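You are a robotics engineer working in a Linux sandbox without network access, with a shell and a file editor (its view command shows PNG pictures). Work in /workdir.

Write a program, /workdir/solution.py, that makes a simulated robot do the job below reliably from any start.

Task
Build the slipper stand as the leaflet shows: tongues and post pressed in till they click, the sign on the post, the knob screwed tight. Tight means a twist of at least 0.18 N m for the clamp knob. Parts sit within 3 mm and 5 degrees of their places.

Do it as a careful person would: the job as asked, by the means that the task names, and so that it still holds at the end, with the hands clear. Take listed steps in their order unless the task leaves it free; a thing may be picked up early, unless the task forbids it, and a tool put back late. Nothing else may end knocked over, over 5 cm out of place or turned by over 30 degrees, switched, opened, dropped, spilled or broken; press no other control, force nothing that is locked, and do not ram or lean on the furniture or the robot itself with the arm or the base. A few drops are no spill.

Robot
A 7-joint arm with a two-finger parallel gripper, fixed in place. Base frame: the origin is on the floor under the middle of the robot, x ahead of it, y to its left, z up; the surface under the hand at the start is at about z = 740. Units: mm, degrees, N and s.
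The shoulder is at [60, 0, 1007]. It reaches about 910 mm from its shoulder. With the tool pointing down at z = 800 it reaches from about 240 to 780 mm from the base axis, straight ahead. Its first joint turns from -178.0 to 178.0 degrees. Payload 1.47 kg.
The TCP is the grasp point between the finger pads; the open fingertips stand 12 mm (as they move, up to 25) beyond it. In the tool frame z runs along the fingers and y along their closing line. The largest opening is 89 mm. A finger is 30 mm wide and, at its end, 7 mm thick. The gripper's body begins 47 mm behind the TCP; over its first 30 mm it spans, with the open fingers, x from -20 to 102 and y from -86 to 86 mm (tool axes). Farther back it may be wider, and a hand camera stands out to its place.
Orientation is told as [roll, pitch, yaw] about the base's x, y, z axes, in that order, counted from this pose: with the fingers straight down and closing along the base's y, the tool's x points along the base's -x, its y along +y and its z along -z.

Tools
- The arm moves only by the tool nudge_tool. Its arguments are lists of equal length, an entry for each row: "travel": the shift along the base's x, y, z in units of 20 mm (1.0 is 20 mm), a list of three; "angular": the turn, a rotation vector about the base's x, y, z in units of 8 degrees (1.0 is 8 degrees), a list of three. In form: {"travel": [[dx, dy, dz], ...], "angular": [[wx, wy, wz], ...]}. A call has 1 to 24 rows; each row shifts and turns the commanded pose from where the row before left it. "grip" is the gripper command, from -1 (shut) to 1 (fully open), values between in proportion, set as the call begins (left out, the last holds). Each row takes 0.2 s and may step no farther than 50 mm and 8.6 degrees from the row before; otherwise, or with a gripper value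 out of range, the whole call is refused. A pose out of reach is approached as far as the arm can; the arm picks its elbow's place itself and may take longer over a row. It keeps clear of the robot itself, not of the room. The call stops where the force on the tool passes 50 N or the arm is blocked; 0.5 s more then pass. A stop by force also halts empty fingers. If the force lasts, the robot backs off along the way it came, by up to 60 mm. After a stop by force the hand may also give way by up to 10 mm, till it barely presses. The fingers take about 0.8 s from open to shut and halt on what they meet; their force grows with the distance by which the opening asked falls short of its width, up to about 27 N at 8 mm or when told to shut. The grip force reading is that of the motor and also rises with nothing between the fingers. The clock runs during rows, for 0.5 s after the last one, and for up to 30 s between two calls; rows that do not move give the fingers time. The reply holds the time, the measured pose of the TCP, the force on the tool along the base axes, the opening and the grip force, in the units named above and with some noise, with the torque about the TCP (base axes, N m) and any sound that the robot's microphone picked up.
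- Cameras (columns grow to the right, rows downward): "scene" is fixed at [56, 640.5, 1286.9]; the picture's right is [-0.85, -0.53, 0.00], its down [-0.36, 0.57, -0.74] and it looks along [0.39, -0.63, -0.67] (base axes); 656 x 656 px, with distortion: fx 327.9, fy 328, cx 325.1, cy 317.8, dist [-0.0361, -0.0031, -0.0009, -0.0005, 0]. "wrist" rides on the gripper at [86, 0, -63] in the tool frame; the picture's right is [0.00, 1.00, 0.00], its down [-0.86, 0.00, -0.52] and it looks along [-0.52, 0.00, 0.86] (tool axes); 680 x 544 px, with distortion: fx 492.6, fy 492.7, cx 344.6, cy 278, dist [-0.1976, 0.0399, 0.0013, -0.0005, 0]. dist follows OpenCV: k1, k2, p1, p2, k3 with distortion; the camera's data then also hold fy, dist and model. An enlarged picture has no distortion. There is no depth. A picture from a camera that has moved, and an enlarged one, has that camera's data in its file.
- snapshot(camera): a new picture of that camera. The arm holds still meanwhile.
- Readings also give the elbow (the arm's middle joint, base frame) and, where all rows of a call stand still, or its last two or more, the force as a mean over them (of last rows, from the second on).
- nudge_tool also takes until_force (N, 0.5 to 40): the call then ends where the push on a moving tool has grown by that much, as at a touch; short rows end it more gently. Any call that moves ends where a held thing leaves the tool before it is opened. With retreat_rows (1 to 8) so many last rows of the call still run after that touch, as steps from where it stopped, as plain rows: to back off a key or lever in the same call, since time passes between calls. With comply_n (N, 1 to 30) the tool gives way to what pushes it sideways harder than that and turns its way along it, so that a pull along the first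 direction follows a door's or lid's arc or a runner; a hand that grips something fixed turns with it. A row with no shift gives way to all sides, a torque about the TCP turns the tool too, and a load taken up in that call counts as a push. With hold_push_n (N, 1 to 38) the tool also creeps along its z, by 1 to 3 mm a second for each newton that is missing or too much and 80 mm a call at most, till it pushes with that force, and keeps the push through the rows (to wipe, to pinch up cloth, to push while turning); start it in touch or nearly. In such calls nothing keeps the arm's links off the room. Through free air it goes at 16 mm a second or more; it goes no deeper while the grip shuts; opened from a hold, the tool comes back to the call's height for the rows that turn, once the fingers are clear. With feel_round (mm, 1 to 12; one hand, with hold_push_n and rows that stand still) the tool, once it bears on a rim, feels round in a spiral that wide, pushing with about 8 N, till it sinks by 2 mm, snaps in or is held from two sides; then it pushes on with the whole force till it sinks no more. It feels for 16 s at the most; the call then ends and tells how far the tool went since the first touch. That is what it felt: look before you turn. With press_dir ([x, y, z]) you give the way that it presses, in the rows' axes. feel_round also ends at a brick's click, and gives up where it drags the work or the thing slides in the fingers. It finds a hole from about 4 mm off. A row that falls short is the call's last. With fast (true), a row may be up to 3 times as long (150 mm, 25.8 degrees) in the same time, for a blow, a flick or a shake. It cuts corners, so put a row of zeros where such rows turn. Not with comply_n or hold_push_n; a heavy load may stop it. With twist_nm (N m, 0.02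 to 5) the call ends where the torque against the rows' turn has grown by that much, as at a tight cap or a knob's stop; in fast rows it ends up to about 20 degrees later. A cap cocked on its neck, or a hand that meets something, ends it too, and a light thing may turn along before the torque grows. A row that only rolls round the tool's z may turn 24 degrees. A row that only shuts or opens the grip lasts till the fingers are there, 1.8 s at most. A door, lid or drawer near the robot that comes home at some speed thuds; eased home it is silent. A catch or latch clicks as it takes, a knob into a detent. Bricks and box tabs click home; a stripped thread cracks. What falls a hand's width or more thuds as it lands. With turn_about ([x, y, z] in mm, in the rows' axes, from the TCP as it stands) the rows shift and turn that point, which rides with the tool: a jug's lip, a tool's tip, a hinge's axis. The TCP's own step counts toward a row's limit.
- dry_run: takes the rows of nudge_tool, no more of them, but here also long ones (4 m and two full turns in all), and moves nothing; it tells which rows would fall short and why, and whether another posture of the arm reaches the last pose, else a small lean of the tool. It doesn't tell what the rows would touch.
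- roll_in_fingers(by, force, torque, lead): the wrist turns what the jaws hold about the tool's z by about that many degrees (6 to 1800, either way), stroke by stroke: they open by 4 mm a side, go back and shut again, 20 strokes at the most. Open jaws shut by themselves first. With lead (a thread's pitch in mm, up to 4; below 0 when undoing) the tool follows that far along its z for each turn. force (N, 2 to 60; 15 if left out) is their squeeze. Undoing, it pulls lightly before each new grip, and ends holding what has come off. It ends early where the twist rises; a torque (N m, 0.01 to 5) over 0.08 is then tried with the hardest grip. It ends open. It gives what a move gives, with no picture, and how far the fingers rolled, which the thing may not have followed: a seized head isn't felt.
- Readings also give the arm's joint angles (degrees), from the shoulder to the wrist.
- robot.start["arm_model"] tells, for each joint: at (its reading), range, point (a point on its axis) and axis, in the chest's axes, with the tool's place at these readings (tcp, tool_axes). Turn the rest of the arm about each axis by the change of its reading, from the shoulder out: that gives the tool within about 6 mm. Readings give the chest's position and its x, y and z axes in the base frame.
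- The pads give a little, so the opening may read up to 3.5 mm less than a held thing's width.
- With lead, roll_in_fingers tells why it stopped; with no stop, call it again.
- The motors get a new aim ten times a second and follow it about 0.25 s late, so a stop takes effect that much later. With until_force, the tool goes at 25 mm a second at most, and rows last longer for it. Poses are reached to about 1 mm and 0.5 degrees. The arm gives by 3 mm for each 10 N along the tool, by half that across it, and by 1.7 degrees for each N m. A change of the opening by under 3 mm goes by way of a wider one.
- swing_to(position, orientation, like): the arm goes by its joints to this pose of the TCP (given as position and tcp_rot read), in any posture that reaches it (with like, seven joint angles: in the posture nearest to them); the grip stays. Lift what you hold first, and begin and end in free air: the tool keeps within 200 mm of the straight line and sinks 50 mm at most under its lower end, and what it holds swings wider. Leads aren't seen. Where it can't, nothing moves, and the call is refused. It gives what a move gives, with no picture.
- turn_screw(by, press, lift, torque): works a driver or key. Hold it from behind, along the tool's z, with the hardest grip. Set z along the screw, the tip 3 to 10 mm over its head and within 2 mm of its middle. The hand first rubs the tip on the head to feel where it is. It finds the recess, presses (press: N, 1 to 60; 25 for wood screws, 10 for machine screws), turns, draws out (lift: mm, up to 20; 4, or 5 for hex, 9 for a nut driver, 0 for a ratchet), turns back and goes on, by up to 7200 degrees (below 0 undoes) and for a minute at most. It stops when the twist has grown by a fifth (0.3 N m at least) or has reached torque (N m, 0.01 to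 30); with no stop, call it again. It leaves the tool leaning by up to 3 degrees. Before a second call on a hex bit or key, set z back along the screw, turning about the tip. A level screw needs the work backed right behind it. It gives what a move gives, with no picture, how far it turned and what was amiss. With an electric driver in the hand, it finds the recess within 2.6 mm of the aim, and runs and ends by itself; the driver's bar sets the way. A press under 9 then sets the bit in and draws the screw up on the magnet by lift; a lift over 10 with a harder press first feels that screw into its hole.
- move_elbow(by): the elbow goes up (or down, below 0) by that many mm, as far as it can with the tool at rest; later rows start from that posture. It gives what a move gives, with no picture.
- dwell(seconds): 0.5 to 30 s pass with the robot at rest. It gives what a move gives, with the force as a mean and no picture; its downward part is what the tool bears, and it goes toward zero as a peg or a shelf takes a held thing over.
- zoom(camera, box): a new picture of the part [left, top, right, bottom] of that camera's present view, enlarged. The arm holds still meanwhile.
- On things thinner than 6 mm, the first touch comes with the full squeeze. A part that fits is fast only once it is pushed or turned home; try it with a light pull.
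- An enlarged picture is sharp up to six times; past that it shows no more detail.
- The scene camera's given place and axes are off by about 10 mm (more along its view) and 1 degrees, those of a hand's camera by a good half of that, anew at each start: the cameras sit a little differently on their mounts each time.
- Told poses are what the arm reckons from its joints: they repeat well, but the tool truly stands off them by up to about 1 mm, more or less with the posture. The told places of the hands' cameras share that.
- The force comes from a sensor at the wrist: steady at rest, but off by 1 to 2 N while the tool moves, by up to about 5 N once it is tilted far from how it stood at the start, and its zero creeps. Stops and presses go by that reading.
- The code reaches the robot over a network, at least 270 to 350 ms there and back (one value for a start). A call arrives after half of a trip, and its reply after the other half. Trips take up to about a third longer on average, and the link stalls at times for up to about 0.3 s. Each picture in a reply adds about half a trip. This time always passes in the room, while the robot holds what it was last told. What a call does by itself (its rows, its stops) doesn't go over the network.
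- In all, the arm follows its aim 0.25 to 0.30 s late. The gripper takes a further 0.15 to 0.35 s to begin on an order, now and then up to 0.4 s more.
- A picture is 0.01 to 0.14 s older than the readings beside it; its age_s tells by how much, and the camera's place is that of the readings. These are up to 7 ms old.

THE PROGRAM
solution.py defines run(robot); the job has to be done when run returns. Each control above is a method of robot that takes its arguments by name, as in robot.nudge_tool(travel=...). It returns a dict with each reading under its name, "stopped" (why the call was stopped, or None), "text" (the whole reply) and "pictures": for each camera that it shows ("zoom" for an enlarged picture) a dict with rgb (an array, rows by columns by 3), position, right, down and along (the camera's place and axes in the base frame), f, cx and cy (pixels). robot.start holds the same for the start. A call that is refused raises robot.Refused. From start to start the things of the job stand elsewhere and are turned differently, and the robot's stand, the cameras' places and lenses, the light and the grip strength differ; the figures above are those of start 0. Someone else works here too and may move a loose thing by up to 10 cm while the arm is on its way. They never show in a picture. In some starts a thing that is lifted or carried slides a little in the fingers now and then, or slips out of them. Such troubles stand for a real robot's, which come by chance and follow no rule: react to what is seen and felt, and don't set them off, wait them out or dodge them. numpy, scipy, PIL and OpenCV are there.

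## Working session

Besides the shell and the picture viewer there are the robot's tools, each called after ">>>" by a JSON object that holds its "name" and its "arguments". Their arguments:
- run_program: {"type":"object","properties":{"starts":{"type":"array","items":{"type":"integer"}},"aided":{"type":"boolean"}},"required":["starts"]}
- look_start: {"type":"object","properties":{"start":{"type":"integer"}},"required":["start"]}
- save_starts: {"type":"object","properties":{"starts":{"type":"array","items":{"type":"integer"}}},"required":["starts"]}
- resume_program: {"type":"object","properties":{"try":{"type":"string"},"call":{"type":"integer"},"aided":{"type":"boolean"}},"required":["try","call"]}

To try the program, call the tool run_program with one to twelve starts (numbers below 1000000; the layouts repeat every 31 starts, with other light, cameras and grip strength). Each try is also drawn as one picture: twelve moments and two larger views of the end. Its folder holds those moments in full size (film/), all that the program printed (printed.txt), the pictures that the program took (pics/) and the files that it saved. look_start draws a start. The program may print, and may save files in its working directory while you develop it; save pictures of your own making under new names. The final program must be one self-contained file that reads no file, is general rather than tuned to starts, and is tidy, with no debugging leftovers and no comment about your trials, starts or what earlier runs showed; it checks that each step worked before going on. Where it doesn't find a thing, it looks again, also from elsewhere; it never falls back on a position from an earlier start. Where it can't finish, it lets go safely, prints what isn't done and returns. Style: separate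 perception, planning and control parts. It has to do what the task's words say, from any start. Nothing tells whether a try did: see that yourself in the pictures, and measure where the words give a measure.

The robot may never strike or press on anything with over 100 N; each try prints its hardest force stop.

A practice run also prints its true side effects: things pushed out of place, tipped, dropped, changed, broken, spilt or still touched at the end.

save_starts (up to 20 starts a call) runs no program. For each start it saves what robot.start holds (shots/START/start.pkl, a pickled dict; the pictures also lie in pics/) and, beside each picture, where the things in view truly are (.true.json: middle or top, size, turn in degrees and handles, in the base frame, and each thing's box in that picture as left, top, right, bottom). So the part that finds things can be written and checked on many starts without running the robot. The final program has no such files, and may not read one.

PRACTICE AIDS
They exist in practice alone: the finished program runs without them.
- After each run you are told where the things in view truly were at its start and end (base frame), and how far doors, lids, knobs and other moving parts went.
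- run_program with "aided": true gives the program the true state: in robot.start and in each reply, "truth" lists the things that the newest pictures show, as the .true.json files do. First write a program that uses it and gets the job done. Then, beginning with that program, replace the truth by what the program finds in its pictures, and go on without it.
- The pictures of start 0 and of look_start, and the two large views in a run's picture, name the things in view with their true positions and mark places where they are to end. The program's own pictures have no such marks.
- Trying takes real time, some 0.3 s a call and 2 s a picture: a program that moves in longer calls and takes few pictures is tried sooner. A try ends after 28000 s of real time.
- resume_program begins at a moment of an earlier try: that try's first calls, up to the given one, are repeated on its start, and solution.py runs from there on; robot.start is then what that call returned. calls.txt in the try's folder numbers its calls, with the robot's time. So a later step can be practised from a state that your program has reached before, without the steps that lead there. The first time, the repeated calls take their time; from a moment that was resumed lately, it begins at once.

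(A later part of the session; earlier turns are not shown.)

View /workdir/pics/a.png

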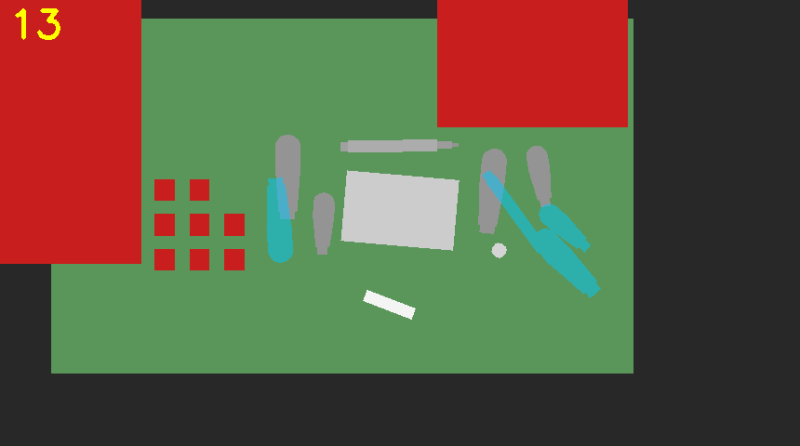

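```bash
cd /workdir; ls; ls src dev; wc -l src/*; cat build.sh
```

```text
build.sh
dev
pics
runs
shots
solution.py
src
start0
dev:
cal0.py
cam0.py
col.py
exp_common.py
feas.py
hooks.py
kin.py
lib0.py
log.sh
log.txt
maps.py
meas.py
mount6.npy
presses.py
quiet.py
run_a.py
run_b.py
run_c.py
run_exp1.py
sign_face.py
t_dbg.py
t_detect.py
t_plan.py
t_reach.py
t_sw.py
tile.py
v.py
viz.py
z.py

src:
10_models.py
20_perception.py
30_world.py
40_planning.py
50_control.py
60_job.py
  222 src/10_models.py
  390 src/20_perception.py
  106 src/30_world.py
  385 src/40_planning.py
  107 src/50_control.py
  487 src/60_job.py
 1697 total
#!/bin/bash
cd /workdir; python3 - "$@" <<'PY'
import glob,sys
parts=[open(f).read().strip('\n') for f in sorted(glob.glob('src/*.py'))+sys.argv[1:]]
open('solution.py','w').write('\n\n\n'.join(parts)+'\n')
PY
```

```bash
cd /workdir; cat src/00* src/10* 2>/dev/null
```

```text
"""Builds the slipper stand: long tongues, post, short tongues, sign, clamp knob.

Perception  finds the parts by colour in the hand camera's pictures and fits their outlines.
Planning    chooses grips, spots for regripping and clear paths over a height map of the table.
Control     moves the arm and the fingers.
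The job     takes the leaflet's steps in order and checks each one.

Units are mm, degrees and N. A pose is a 4 x 4 matrix in the robot's base frame.
"""
import collections
import copy
import itertools

import cv2
import numpy as np
from scipy.spatial import ConvexHull
from scipy.spatial.transform import Rotation, Slerp


# ======================================================================================
# Geometry and the shapes of the kit
# ======================================================================================

UP = np.array([0.0, 0.0, 1.0])
PAINTS = TABLE, WHITE, WOOD, PINK, BLUE, RED, OTHER, GREY, DARK = range(9)


def make_pose(axes=np.eye(3), origin=(0, 0, 0)):
    pose = np.eye(4)
    pose[:3, :3], pose[:3, 3] = axes, origin
    return pose


def shift(x=0.0, y=0.0, z=0.0):
    return make_pose(origin=(x, y, z))


def turn(axis, angle):
    return make_pose(Rotation.from_euler(axis, angle, degrees=True).as_matrix())


def twist(step, about=np.zeros(3)):
    """The motion that turns by step[3:] (radians) about a point, then shifts by step[:3]."""
    axes = Rotation.from_rotvec(step[3:]).as_matrix()
    return make_pose(axes, about - axes @ about + step[:3])


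def inverse(pose):
    return make_pose(pose[:3, :3].T, -pose[:3, :3].T @ pose[:3, 3])


def transform(pose, points):
    return np.asarray(points, float) @ pose[:3, :3].T + pose[:3, 3]


def unit(vectors):
    return vectors / (np.linalg.norm(vectors, axis=-1, keepdims=True) + 1e-12)


def bearing(vector):
    return np.degrees(np.arctan2(vector[1], vector[0]))


def gap(one, other, point=(0, 0, 0)):
    """How far a point moves, and by what angle, from one pose to another."""
    angle = Rotation.from_matrix(one[:3, :3].T @ other[:3, :3]).magnitude()
    return np.linalg.norm(transform(one, point) - transform(other, point)), np.degrees(angle)


def box(x, y, z):
    """Corners of a box; a side is given as its two ends or as a size centred on zero."""
    sides = [side if np.ndim(side) else (-side / 2, side / 2) for side in (x, y, z)]
    return np.array(list(itertools.product(*sides)), float)


def prism(radius, z, sides):
    angles = (np.arange(sides) + 0.5) * 2 * np.pi / sides
    return np.array([[radius * np.cos(a), radius * np.sin(a), h] for a in angles for h in z])


def spread(start, end, spacing):
    """Evenly spaced points along a line, clear of its ends."""
    count = max(1, int(np.linalg.norm(end - start) / spacing))
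    return start + np.outer((np.arange(count) + 0.5) / count, end - start)


class Solid:
    """A convex piece with points along its edges and the two face normals at each."""

    def __init__(self, corners, paints=(), bevel=0.0, spacing=3.0):
        self.corners, self.paints, self.bevel = corners, paints, bevel
        hull = ConvexHull(corners)
        self.planes = np.unique(hull.equations.round(6), axis=0)
        rows = []
        for face, neighbours in enumerate(hull.neighbors):
            for other in neighbours[neighbours > face]:
                normals = hull.equations[[face, other], :3]
                if normals[0] @ normals[1] < 0.9999:
                    start, end = corners[np.intersect1d(hull.simplices[face], hull.simplices[other])]
                    rows += [[point, unit(end - start), *normals] for point in spread(start, end, spacing)]
        self.edges = np.array(rows)

    def outline(self, eye):
        """Points of the silhouette as seen from eye, with their outward normals."""
        point, along, left, right = self.edges.transpose(1, 0, 2)
        sight = eye - point
        keep = (sight * left).sum(1) * (sight * right).sum(1) < 0
        corner = ((left + right) / (1 + (left * right).sum(1))[:, None])[keep]
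        out = unit(np.cross(along[keep], sight[keep]))
        jut = (out * corner).sum(1, keepdims=True)
        out = out * np.sign(jut)
        return point[keep] - self.bevel * (np.abs(jut) - 1) * out, along[keep], out

    def hides(self, eye, points, margin):
        """Which points lie behind or inside this piece, grown by margin."""
        at_eye = self.planes[:, :3] @ eye + self.planes[:, 3] - margin
        slope = (points - eye) @ self.planes[:, :3].T
        crossing = -at_eye / np.where(np.abs(slope) < 1e-9, 1e-9, slope)
        enters = np.where(slope < 0, crossing, 0).max(1)
        leaves = np.where(slope >= 0, crossing, 1).min(1)
        return enters < np.minimum(leaves, 1)


class Mark:
    """A rectangle on a face that looks along +z or +-y: a socket's mouth or a label."""

    def __init__(self, centre, size, normal, paints):
        self.paints, self.normal = paints, np.array(normal, float)
        first = np.array([1.0, 0.0, 0.0])
        second = np.cross(self.normal, first)
        self.corners = np.array([np.add(centre, a * first * size[0] / 2 + b * second * size[1] / 2)
                                 for a, b in ((-1, -1), (1, -1), (1, 1), (-1, 1))])
        rows = []
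        for start, end in zip(self.corners, np.roll(self.corners, -1, axis=0)):
            along = unit(end - start)
            rows += [[point, along, np.cross(along, self.normal)]
                     for point in spread(start + along, end - along, 2.0 if max(size) < 50 else 4.0)]
        self.edges = np.array(rows)

    def outline(self, eye):
        sight = unit(eye - self.corners.mean(0))
        return self.edges[:len(self.edges) if sight @ self.normal > 0.2 else 0].transpose(1, 0, 2)


class Shape:
    """A part. Its x runs across it and its z points up once it is mounted."""

    def __init__(self, name, solids, marks=(), rests=()):
        self.name, self.solids, self.marks = name, solids, marks
        self.paints = solids[0].paints
        self.corners = np.vstack([solid.corners for solid in solids])
        self.size = np.ptp(self.corners, axis=0)
        self.middle = self.corners.min(0) + self.size / 2
        self.skin = np.vstack([self.corners] + [solid.edges[::3, 0] for solid in solids])
        self.rests = rests


def tongue_shape(name, paint, length, width, tenon):
    radius, foot = width / 2, tenon / 2 + 4
    half = [(foot, TENON), (radius, TENON + 0.55 * (length - TENON))]
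    half += [(radius * np.cos(a), length - radius + radius * np.sin(a)) for a in np.radians(range(0, 91, 15))]
    blade = np.unique(np.round([[side * x, y, z] for x, z in half for side in (-1, 1) for y in (-6, 6)], 6), axis=0)
    solids = [Solid(blade, (paint,), 1.2), Solid(box(tenon, 12, (0, TENON)), (WOOD,), 1.2, 2.0)]
    return Shape(name, solids, rests=(FLAT, ON_EDGE))


TENON = 16.0
UPRIGHT, INVERTED, FLAT = np.eye(4), turn('x', 180), turn('x', -90)
ON_EDGE = turn('y', 90)

LONG_SOCKETS = [(-66.0, 42.0), (66.0, 42.0)]
SHORT_SOCKETS = [(-66.0, -42.0), (66.0, -42.0)]
BASE = Shape('base', [Solid(box(240, 150, (-26, 0)), (WOOD, PINK), 1.2, 5.0)], rests=(UPRIGHT,), marks=[
    Mark((0, -64, 0), (200, 14), UP, (PINK,)),
    Mark((0, 0, -0.5), (18.8, 12.8), UP, (DARK,)),
    *[Mark((x, y, -0.5), (30.8, 12.8), UP, (DARK,)) for x, y in LONG_SOCKETS],
    *[Mark((x, y, -0.5), (20.8, 12.8), UP, (DARK,)) for x, y in SHORT_SOCKETS]])
LONG = tongue_shape('long tongue', BLUE, 181.0, 52.0, 30.0)
SHORT = tongue_shape('short tongue', PINK, 131.0, 44.0, 20.0)
POST = Shape('post', rests=(FLAT, ON_EDGE), solids=[
    Solid(box(24, 18, (TENON, 206)), (WOOD,), 1.2),
    Solid(box(18, 12, (0, TENON)), (WOOD,), 1.2, 2.0),
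    Solid(box(14, 10, (206, 239)), (WOOD,), 0.3, 2.0),
    Solid(prism(2.9, (239, 253), 12))])
SIGN = Shape('sign', [Solid(box(110, 24, (0, 36)), (WHITE, GREY, RED, PINK), 1.0)], rests=(UPRIGHT, FLAT, ON_EDGE), marks=[
    Mark((0, 0, 35.5), (15, 11), UP, (DARK,)), Mark((0, 0, 0.5), (15, 11), -UP, (DARK,))])
KNOB = Shape('knob', rests=(UPRIGHT, INVERTED, FLAT), solids=[
    Solid(np.vstack([prism(15.4, (15.5, 26.5), 12), prism(13.9, (14, 28), 12)]), (DARK, GREY), 0.0, 2.0),
    Solid(prism(11.0, (0, 14), 24), (DARK, GREY), 1.2, 2.0)])

ORDER = (LONG, LONG, POST, SHORT, SHORT, SIGN, KNOB)
SIGN_ON_POST, KNOB_ON_POST = shift(z=206), shift(z=242)
SEATS = [shift(x, y, -TENON) for x, y in (*LONG_SOCKETS, (0, 0), *SHORT_SOCKETS)]
SEATS += [SEATS[2] @ SIGN_ON_POST, SEATS[2] @ KNOB_ON_POST]
THREAD_LENGTH, THREAD_PITCH, TIGHT = 6.0, 1.0, 0.25


# ======================================================================================
# The hand
# ======================================================================================

FULL_OPENING = 88.8
CAMERA_IN_TOOL = make_pose(np.column_stack([[0, 1, 0], [-0.8557, 0, -0.5175], [-0.5175, 0, 0.8557]]), (86, 0, -63))


def fingertip(opening):
    """How far the fingertips stand beyond the TCP: they swing out as they shut."""
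    return np.sqrt(55.0 ** 2 - (opening / 2 - 9) ** 2) - 29.9


def finger_boxes(opening):
    """Both fingers, from tip to knuckle, as boxes in the tool frame."""
    steps = [(30, 0, 7, 0, 16), (30, 0, 14, 16, 36), (28, -1, 23, 36, 52), (16, 5, 34, 48, 62), (14, 10, 43, 60, 92)]
    tip, half = fingertip(opening), opening / 2
    return [box(width, (side * (half + inner), side * (half + outer)), (tip - high, tip - low))
            for side in (-1, 1) for width, inner, outer, low, high in steps]


def palm_boxes():
    """The gripper's body, the box on its back and the camera with its bracket."""
    return [box(44, 100, (-75, -47)), box(60, 108, (-110, -75)), box(78, 108, (-155, -110)),
            box((-60, -30), 42, (-130, -78)), box((72, 112), 32, (-92, -52)), box((35, 85), 14, (-128, -82))]
```

```bash
cd /workdir; cat src/20*
```

```text
# ======================================================================================
# Perception
# ======================================================================================

# Each paint as (log red/green, log blue/green), counted from the table's own colour.
TINTS = [(TABLE, (0.0, 0.0)), (WHITE, (0.18, 0.03)), (WOOD, (0.36, -0.21)), (WOOD, (0.39, -0.31)),
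         (WOOD, (0.55, -0.5)), (PINK, (0.84, 0.3)), (PINK, (0.55, 0.2)), (BLUE, (-0.1, 0.34)), (BLUE, (-0.33, 0.45)),
         (BLUE, (-0.5, 0.5)), (RED, (1.35, 0.05)), (RED, (0.8, -0.05)), (WHITE, (0.11, 0.22)), (OTHER, (-0.35, 0.95)),
         (OTHER, (0.9, -0.9)), (OTHER, (0.3, -1.0)), (OTHER, (-0.7, -0.3))]

# How far a fit may stray, in mm along and degrees about the axes that it is given.
ON_TABLE = (10, 10, 0.05, 0.02, 0.02, 10)
FREELY = (10, 10, 10, 10, 10, 10)
IN_HAND = (5, 0.5, 5, 1.5, 6, 1.5)


def tint_of(image):
    smooth = cv2.GaussianBlur(image, (0, 0), 1.2) + 2
    return np.log(smooth[..., [0, 2]] / smooth[..., 1:2]), smooth.mean(2)


def sample(image, at, how=cv2.INTER_LINEAR):
    at = at.astype(np.float32)
    return cv2.remap(image, at[..., 0], at[..., 1], how)


def disc(radius):
    size = 2 * int(round(radius)) + 1
    return cv2.getStructuringElement(cv2.MORPH_ELLIPSE, (size, size))


class Camera:
    """What is learnt about the hand camera in this run: its true seat and the table's colour."""

    def __init__(self):
        self.mount = np.eye(4)
        self.table_tint = None

    @property
    def calibrated(self):
        return not np.allclose(self.mount, np.eye(4))

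    def learn_colours(self, pictures):
        tints = np.vstack([tint_of(p['rgb'].astype(np.float32))[0][::3, ::3].reshape(-1, 2) for p in pictures])
        counts, reds, blues = np.histogram2d(*tints.T, bins=80, range=[[-0.8, 0.8]] * 2)
        red, blue = np.unravel_index(cv2.GaussianBlur(counts, (0, 0), 1).argmax(), counts.shape)
        near = np.linalg.norm(tints - (reds[red] + 0.01, blues[blue] + 0.01), axis=1) < 0.08
        self.table_tint = np.median(tints[near], axis=0).astype(np.float32)


class View:
    """A picture without its distortion, each pixel labelled with its paint."""

    def __init__(self, camera, picture, tool, opening):
        self.camera, self.tool, self.opening = camera, tool, opening
        axes = np.column_stack([picture['right'], picture['down'], picture['along']])
        self.told = make_pose(Rotation.from_matrix(axes).as_matrix(), picture['position'])
        self.focal = picture['f']
        self._undistort(picture)
        self._label()
        self.mask_fingers()

    def mask_fingers(self):
        fingers = self.mask([transform(self.tool, corners) for corners in finger_boxes(self.opening)])
        margin = 7 if self.camera.calibrated else 45
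        self.usable = self.inside & (cv2.dilate(fingers.astype(np.uint8), disc(margin)) == 0)

    def mask_load(self, things):
        self.usable &= ~self.cover(things, 25)
        return self

    def _undistort(self, picture):
        height, width = picture['rgb'].shape[:2]
        lens = np.array([[picture['f'], 0, picture['cx']], [0, picture.get('fy', picture['f']), picture['cy']], [0, 0, 1]])
        self.centre = np.array([picture['cx'] + 70, picture['cy'] + 50])
        ideal = np.array([[self.focal, 0, self.centre[0]], [0, self.focal, self.centre[1]], [0, 0, 1]])
        dist = np.array(picture.get('dist', np.zeros(5)), float)
        x, y = cv2.initUndistortRectifyMap(lens, dist, None, ideal, (width + 140, height + 100), cv2.CV_32FC1)
        self.image = cv2.remap(picture['rgb'], x, y, cv2.INTER_CUBIC, borderMode=cv2.BORDER_REPLICATE).astype(np.float32)
        self.inside = (x > 2) & (x < width - 3) & (y > 2) & (y < height - 3)

    def _label(self):
        tint, light = tint_of(self.image)
        tint -= self.camera.table_tint
        distances = np.array([(tint[..., 0] - a) ** 2 + (tint[..., 1] - b) ** 2 for _, (a, b) in TINTS])
        self.labels = np.array([paint for paint, _ in TINTS], np.uint8)[distances.argmin(0)]
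        table = light[(self.labels == TABLE) & self.inside]
        self.level = np.percentile(table if len(table) > 5000 else light[self.inside], 60)
        limit = np.array([0.33, 0.48, 0.38, 0.25, 0.2, 0.15, 0.4])[self.labels]
        self.labels[(self.labels == WHITE) & (light < 0.9 * self.level)] = GREY
        self.labels[light < limit * self.level] = DARK

    @property
    def pose(self):
        return self.told @ self.camera.mount

    @property
    def eye(self):
        return self.pose[:3, 3]

    def project(self, points):
        """Pixels of points, and their depths."""
        seen = transform(inverse(self.pose), points)
        depth = np.maximum(seen[..., 2], 1.0)
        return self.focal * seen[..., :2] / depth[..., None] + self.centre, depth

    def on_level(self, pixels, z):
        rays = np.column_stack([(pixels - self.centre) / self.focal, np.ones(len(pixels))]) @ self.pose[:3, :3].T
        return self.eye + rays * ((z - self.eye[2]) / np.minimum(rays[:, 2], -0.05))[:, None]

    def shows(self, points):
        pixels, depth = self.project(points)
        return (sample(self.usable.view(np.uint8), pixels[None], cv2.INTER_NEAREST)[0] > 0) & (depth > 20)

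    def mask(self, hulls):
        """The pixels covered by convex bodies, each given by its corners."""
        canvas = np.zeros(self.labels.shape, np.uint8)
        for corners in hulls:
            pixels, depth = self.project(corners)
            if (depth > 10).sum() > 2:
                outline = cv2.convexHull((np.clip(pixels[depth > 10], -2e4, 2e4) * 8).astype(np.int32))
                cv2.fillConvexPoly(canvas, outline, 1, shift=3)
        return canvas > 0

    def cover(self, things, margin=0):
        """The pixels covered by (shape, pose) pairs, grown by margin pixels."""
        mask = self.mask([transform(pose, solid.corners) for shape, pose in things for solid in shape.solids])
        return cv2.dilate(mask.astype(np.uint8), disc(margin)) > 0


class Edges:
    """A shape's visible outline in one view, matched to the nearest likely edges of the picture."""

    def __init__(self, view, shape, pose, others, reach):
        self.view = view
        self._visible_outline(shape, pose, others)
        if len(self.points):
            self._search(reach)
        else:
            self.offset = self.scale = self.found = np.zeros(0)

    def _visible_outline(self, shape, pose, others):
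        eye = transform(inverse(pose), self.view.eye)
        rows, paints, self.total = [], [], 0
        for piece in [*shape.solids, *shape.marks]:
            if not piece.paints:
                continue
            point, along, out = piece.outline(eye)
            keep = np.ones(len(point), bool)
            if piece in shape.solids:
                for solid in shape.solids:
                    if solid is not piece:
                        beyond = 40 * unit(point - eye) * (shape is KNOB)
                        keep &= ~solid.hides(eye, point + 0.5 * out + beyond, 0.3)
            self.total += keep.sum()
            rows.append(np.stack([point, point + along, point + out], axis=1)[keep])
            paints.append(np.tile(np.isin(PAINTS, piece.paints), (keep.sum(), 1)))
        rows, paints = transform(pose, np.vstack(rows)), np.vstack(paints)
        keep = self.view.shows(rows[:, 0]) if len(rows) else np.zeros(0, bool)
        for other, place in others:
            back = inverse(place)
            for solid in other.solids:
                keep &= ~solid.hides(transform(back, self.view.eye), transform(back, rows[:, 0]), 1.5)
        pixels, depth = self.view.project(rows[keep])
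        self.points, self.paints, self.pixels = rows[keep, 0], paints[keep], pixels[:, 0]
        self.scale = self.view.focal / depth[:, 0]
        self.tangent = unit(pixels[:, 1] - pixels[:, 0])
        normal = self.tangent[:, ::-1] * (1, -1)
        self.normal = normal * np.sign(((pixels[:, 2] - pixels[:, 0]) * normal).sum(1, keepdims=True))

    def _search(self, reach):
        """Along each normal, the sharpest step that has the piece's paint on its inner side."""
        limit = np.maximum(reach * self.scale, 2.0)
        half = int(2 * min(limit.max(), 70)) + 7
        steps = np.arange(-half, half + 1) / 2
        line = self.pixels[:, None] + self.normal[:, None] * steps[:, None]
        colour = sum(sample(self.view.image, line + self.tangent[:, None] * side) for side in (-2, -1, 0, 1, 2)) / 5
        contrast = np.linalg.norm(colour[:, 8:-4] - colour[:, 4:-8], axis=2) / self.view.level
        rows = np.arange(len(line))
        painted = self.paints[rows[:, None], sample(self.view.labels, line, cv2.INTER_NEAREST)].astype(float)
        usable = sample(self.view.usable.view(np.uint8), line, cv2.INTER_NEAREST) > 0
        inside, outside = (painted[:, :-12] + painted[:, 2:-10]) / 2, (painted[:, 12:] + painted[:, 10:-2]) / 2
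        steps = steps[6:-6]
        merit = np.sqrt(contrast) * (0.2 + inside * (1 - 0.7 * outside)) * np.exp(-0.5 * (steps / limit[:, None]) ** 2)
        peak = (contrast[:, 1:-1] >= contrast[:, 2:]) & (contrast[:, 1:-1] > contrast[:, :-2])
        merit = (merit * usable[:, 6:-6] * (np.abs(steps) <= limit[:, None]))[:, 1:-1] * peak
        best = merit.argmax(1) + 1
        before, top, after = (contrast[rows, best + k] for k in (-1, 0, 1))
        self.offset = steps[best] + 0.25 * np.clip((after - before) / (2 * top - before - after + 1e-9), -1, 1)
        self.found = (merit.max(1) > 0) * np.clip((top - 0.04) / 0.08, 0, 1)

    def gradient(self):
        """How each offset answers to a shift of its point in the base frame."""
        slant = (self.normal * (self.pixels - self.view.centre)).sum(1, keepdims=True) / self.view.focal
        return np.hstack([self.normal, -slant]) * self.scale[:, None] @ self.view.pose[:3, :3].T

    def jacobian(self, about):
        gradient = self.gradient()
        return np.hstack([gradient, np.cross(self.points - about, gradient)])

    def weights(self, reach):
        """Robust weights, eased because neighbouring points share their errors."""
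        width = np.maximum(0.35 * reach * self.scale, 0.7)
        return self.found / (1 + (self.offset / width) ** 2) ** 2 / (0.25 + (0.25 * self.scale) ** 2) / 6

    def agreeing(self):
        return ((np.abs(self.offset) < np.maximum(0.7 * self.scale, 1.2)) * self.found).sum()


class Fit:
    """A pose with how well the pictures bear it out."""

    def __init__(self, pose, edges):
        self.pose = pose
        count = sum(len(e.points) for e in edges)
        self.seen = count / max(1, sum(e.total for e in edges))
        self.agreement = sum(e.agreeing() for e in edges) / max(count, 12)


def stiffness(freedom, axes):
    both = np.kron(np.eye(2), axes)
    return both @ np.diag(np.r_[freedom[:3], np.radians(freedom[3:])] ** -2.0) @ both.T


def narrowing(reach):
    """Search ranges that shrink from reach down to a millimetre."""
    return np.geomspace(reach, 1.0, 3 + int(2 * np.log2(reach)))


def fit_pose(shape, guess, views, freedom, others=(), reach=5.0, axes=np.eye(3), about=None):
    """Moves a shape from its guessed pose till its outline lies on the edges in the views."""
    about = transform(guess, shape.middle) if about is None else about
    prior, step = stiffness(freedom, axes), np.zeros(6)
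    for span in narrowing(reach):
        system, target = prior.copy(), -prior @ step
        for view in views:
            edges = Edges(view, shape, twist(step, about) @ guess, others, span)
            if len(edges.points):
                jacobian = edges.jacobian(about + step[:3])
                weighted = jacobian.T * edges.weights(span)
                system += weighted @ jacobian
                target += weighted @ edges.offset
        step += np.linalg.solve(system, target)
    pose = twist(step, about) @ guess
    return Fit(pose, [Edges(view, shape, pose, others, 1.5) for view in views])


def calibrate(camera, base, views):
    """Finds the camera's seat on the hand together with the base's pose, from views all round."""
    poses = [fit_pose(BASE, base, [view], (10, 10, 6, 0.5, 0.5, 3), reach=12.0).pose for view in views]
    prior = np.zeros((12, 12))
    prior[:6, :6] = stiffness((20, 20, 3, 0.02, 0.02, 20), np.eye(3))
    prior[6:, 6:] = stiffness((6, 6, 6, 1, 1, 1), np.eye(3))
    in_camera = [inverse(view.pose) @ pose for view, pose in zip(views, poses)]
    step, about = np.zeros(12), base[:3, 3]
    for round_, span in enumerate([3.0, 3.0, 2.0, 1.5, 1.0, 1.0]):
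        system, target = prior.copy(), -prior @ step
        pose = twist(step[:6], about) @ base
        for view, seen in zip(views, in_camera):
            matched = view.pose @ seen if round_ < 2 else pose
            edges = Edges(view, BASE, matched, (), span)
            if not len(edges.points):
                continue
            drift = transform(pose @ inverse(matched), edges.points) - edges.points
            on_camera = -edges.jacobian(view.eye) @ np.kron(np.eye(2), view.pose[:3, :3])
            jacobian = np.hstack([edges.jacobian(about), on_camera])
            weighted = jacobian.T * edges.weights(span)
            system += weighted @ jacobian
            target += weighted @ (edges.offset - (edges.gradient() * drift).sum(1))
        step += np.linalg.solve(system, target)
        camera.mount = twist(step[6:])
    for view in views:
        view.mask_fingers()
    pose = twist(step[:6], about) @ base
    return Fit(pose, [Edges(view, BASE, pose, (), 1.5) for view in views])


def overlap(view, shape, pose, others):
    """How well a shape matches the patch of its paint that it lies on: 1 is perfect."""
    free = view.usable & ~view.cover(others, 2)
    body = view.cover([(shape, pose)])
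    painted = np.zeros_like(body)
    for solid in shape.solids:
        painted |= view.mask([transform(pose, solid.corners)]) & np.isin(view.labels, solid.paints or PAINTS[1:])
    for mark in shape.marks:
        painted |= view.mask([transform(pose, mark.corners)]) & (view.labels != TABLE)
    scale = view.focal / np.linalg.norm(transform(pose, shape.middle) - view.eye)
    rim = (cv2.distanceTransform((~body).astype(np.uint8), cv2.DIST_L2, 3) < 6 * scale) & ~body
    spill = rim & np.isin(view.labels, shape.paints)
    return (painted & free).sum() / max(1, ((body | spill) & free).sum())


def patches(view, paints, others, z):
    """Patches of these paints outside the known things, each as points on the level z and an area."""
    mask = (np.isin(view.labels, paints) & view.usable & ~view.cover(others, 3)).astype(np.uint8)
    mask = cv2.morphologyEx(cv2.morphologyEx(mask, cv2.MORPH_OPEN, disc(1)), cv2.MORPH_CLOSE, disc(2))
    mask = cv2.morphologyEx(mask, cv2.MORPH_OPEN, disc(3))
    for contour in cv2.findContours(mask, cv2.RETR_EXTERNAL, cv2.CHAIN_APPROX_NONE)[0]:
        if len(contour) > 30:
            yield contour[:, 0].astype(float), view.on_level(contour[:, 0].astype(float), z)


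def resting(shape, rest, level):
    """The shape in one of its resting poses, its middle over the origin and its length along x."""
    spans = np.ptp(transform(rest, shape.corners), axis=0)
    pose = turn('z', 90 if spans[1] > spans[0] + 5 or (shape is KNOB and rest is FLAT) else 0) @ rest
    middle = transform(pose, shape.middle)
    return shift(-middle[0], -middle[1], level - transform(pose, shape.corners)[:, 2].min()) @ pose


def footprint(points):
    """Centre, length, width and bearing of the least rectangle round some points."""
    centre, (length, width), angle = cv2.minAreaRect(points[:, :2].astype(np.float32))
    return (np.array(centre), length, width, angle) if length >= width else (np.array(centre), width, length, angle + 90)


def find_base(views, level):
    """A rough pose for the base: where its plan, a wooden board with a pink strip, best matches the views."""
    cell, corner, top = 4.0, np.array([100.0, -800.0]), level + BASE.size[2]
    grid = np.dstack([*(np.indices((230, 400)) * cell + corner[:, None, None]), np.full((230, 400), top)])
    votes = np.zeros((3, 230, 400), np.float32)
    for view in views:
        pixels, depth = view.project(grid)
        seen = sample(np.where(view.usable, view.labels, OTHER).astype(np.uint8) + 1, pixels, cv2.INTER_NEAREST)
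        votes += [(seen == paint + 1) & (depth > 20) for paint in (TABLE, WOOD, PINK)]
    table, wood, pink = votes / np.maximum(votes.sum(0), 1)
    around = np.moveaxis(np.indices((85, 85)) - 42, 0, -1) * cell
    best = (0.45, None)
    for heading in range(0, 360, 4):
        x, y = np.moveaxis(around @ turn('z', heading)[:2, :2], -1, 0)
        strip, board = (np.abs(x) < 100) & (np.abs(y + 64) < 7), (np.abs(x) < 120) & (np.abs(y) < 75)
        rim = (np.abs(x) < 135) & (np.abs(y) < 90) & ~board
        match = sum(cv2.filter2D(image, -1, (weight * zone / zone.sum()).astype(np.float32), borderType=cv2.BORDER_CONSTANT)
                    for image, zone, weight in ((wood - table, board & ~strip, 0.6), (table - wood, rim, 0.25), (pink, strip, 0.25)))
        if match.max() > best[0]:
            place = np.array(np.unravel_index(match.argmax(), match.shape)) * cell + corner
            best = (match.max(), shift(*place, top) @ turn('z', heading))
    return best[1]


def part_guesses(view, shape, others, level):
    """Poses for a part, from patches that look about as large as it would there."""
    for pixels, _ in patches(view, shape.paints, others, level):
        for rest in shape.rests:
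            lying = resting(shape, rest, level)
            z = transform(lying, shape.middle)[2]
            centre, length, width, angle = footprint(view.on_level(pixels, z))
            if length > 1.5 * shape.size.max() + 30 or np.hypot(*centre) > 1100:
                continue
            flips = (0, 180) if shape is not KNOB else (0, 15) if rest is not FLAT else range(0, 360, 45)
            for flip in flips:
                pose = shift(*centre) @ turn('z', angle + flip) @ lying
                painted = np.vstack([s.corners for s in shape.solids if s.paints == shape.paints])
                model = footprint(view.on_level(view.project(transform(pose, painted))[0], z))
                if 0.75 < length / model[1] < 1.25 and 0.6 < width / model[2] < 1.5:
                    yield shift(*(centre - model[0])) @ pose


def in_usual_rest(shape, pose):
    """Whether a part lies or stands the way it is taken for mounting."""
    upward = pose[2, :3] @ shape.rests[0][2, :3]
    return (upward if shape in (SIGN, KNOB) else abs(upward)) > 0.9


def borne_out(fit, shape, view, others):
    """Whether both the edges and the paint of a view speak for a fit."""
    return fit.seen > 0.3 and fit.agreement > 0.5 and overlap(view, shape, fit.pose, others) > 0.65


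def detect(views, shape, others, level):
    """All places where the views show this shape resting on the given level, the surest first."""
    poses = []
    for view in views:
        for guess in part_guesses(view, shape, others, level):
            fit = fit_pose(shape, guess, [view], ON_TABLE, others, reach=7.0)
            fresh = all(gap(fit.pose, pose)[0] > 4 or gap(fit.pose, pose)[1] > 20 for pose in poses)
            whole = view.shows(transform(fit.pose, shape.corners)).all()
            if fresh and whole and fit.seen > 0.55 and borne_out(fit, shape, view, others):
                poses.append(fit.pose)
    rated = []
    for pose in poses:
        showing = [view for view in views if view.shows(transform(pose, shape.corners)).all()]
        fit = fit_pose(shape, pose, showing, ON_TABLE, others, reach=3.0)
        paint = np.mean([overlap(view, shape, fit.pose, others) for view in showing])
        rated.append((paint + 0.5 * fit.agreement + 0.05 * in_usual_rest(shape, fit.pose), fit.pose))
    found = []
    for _, pose in sorted(rated, key=lambda entry: -entry[0]):
        if all(gap(pose, other, shape.middle)[0] > 35 for other in found):
            found.append(pose)
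    return found
```

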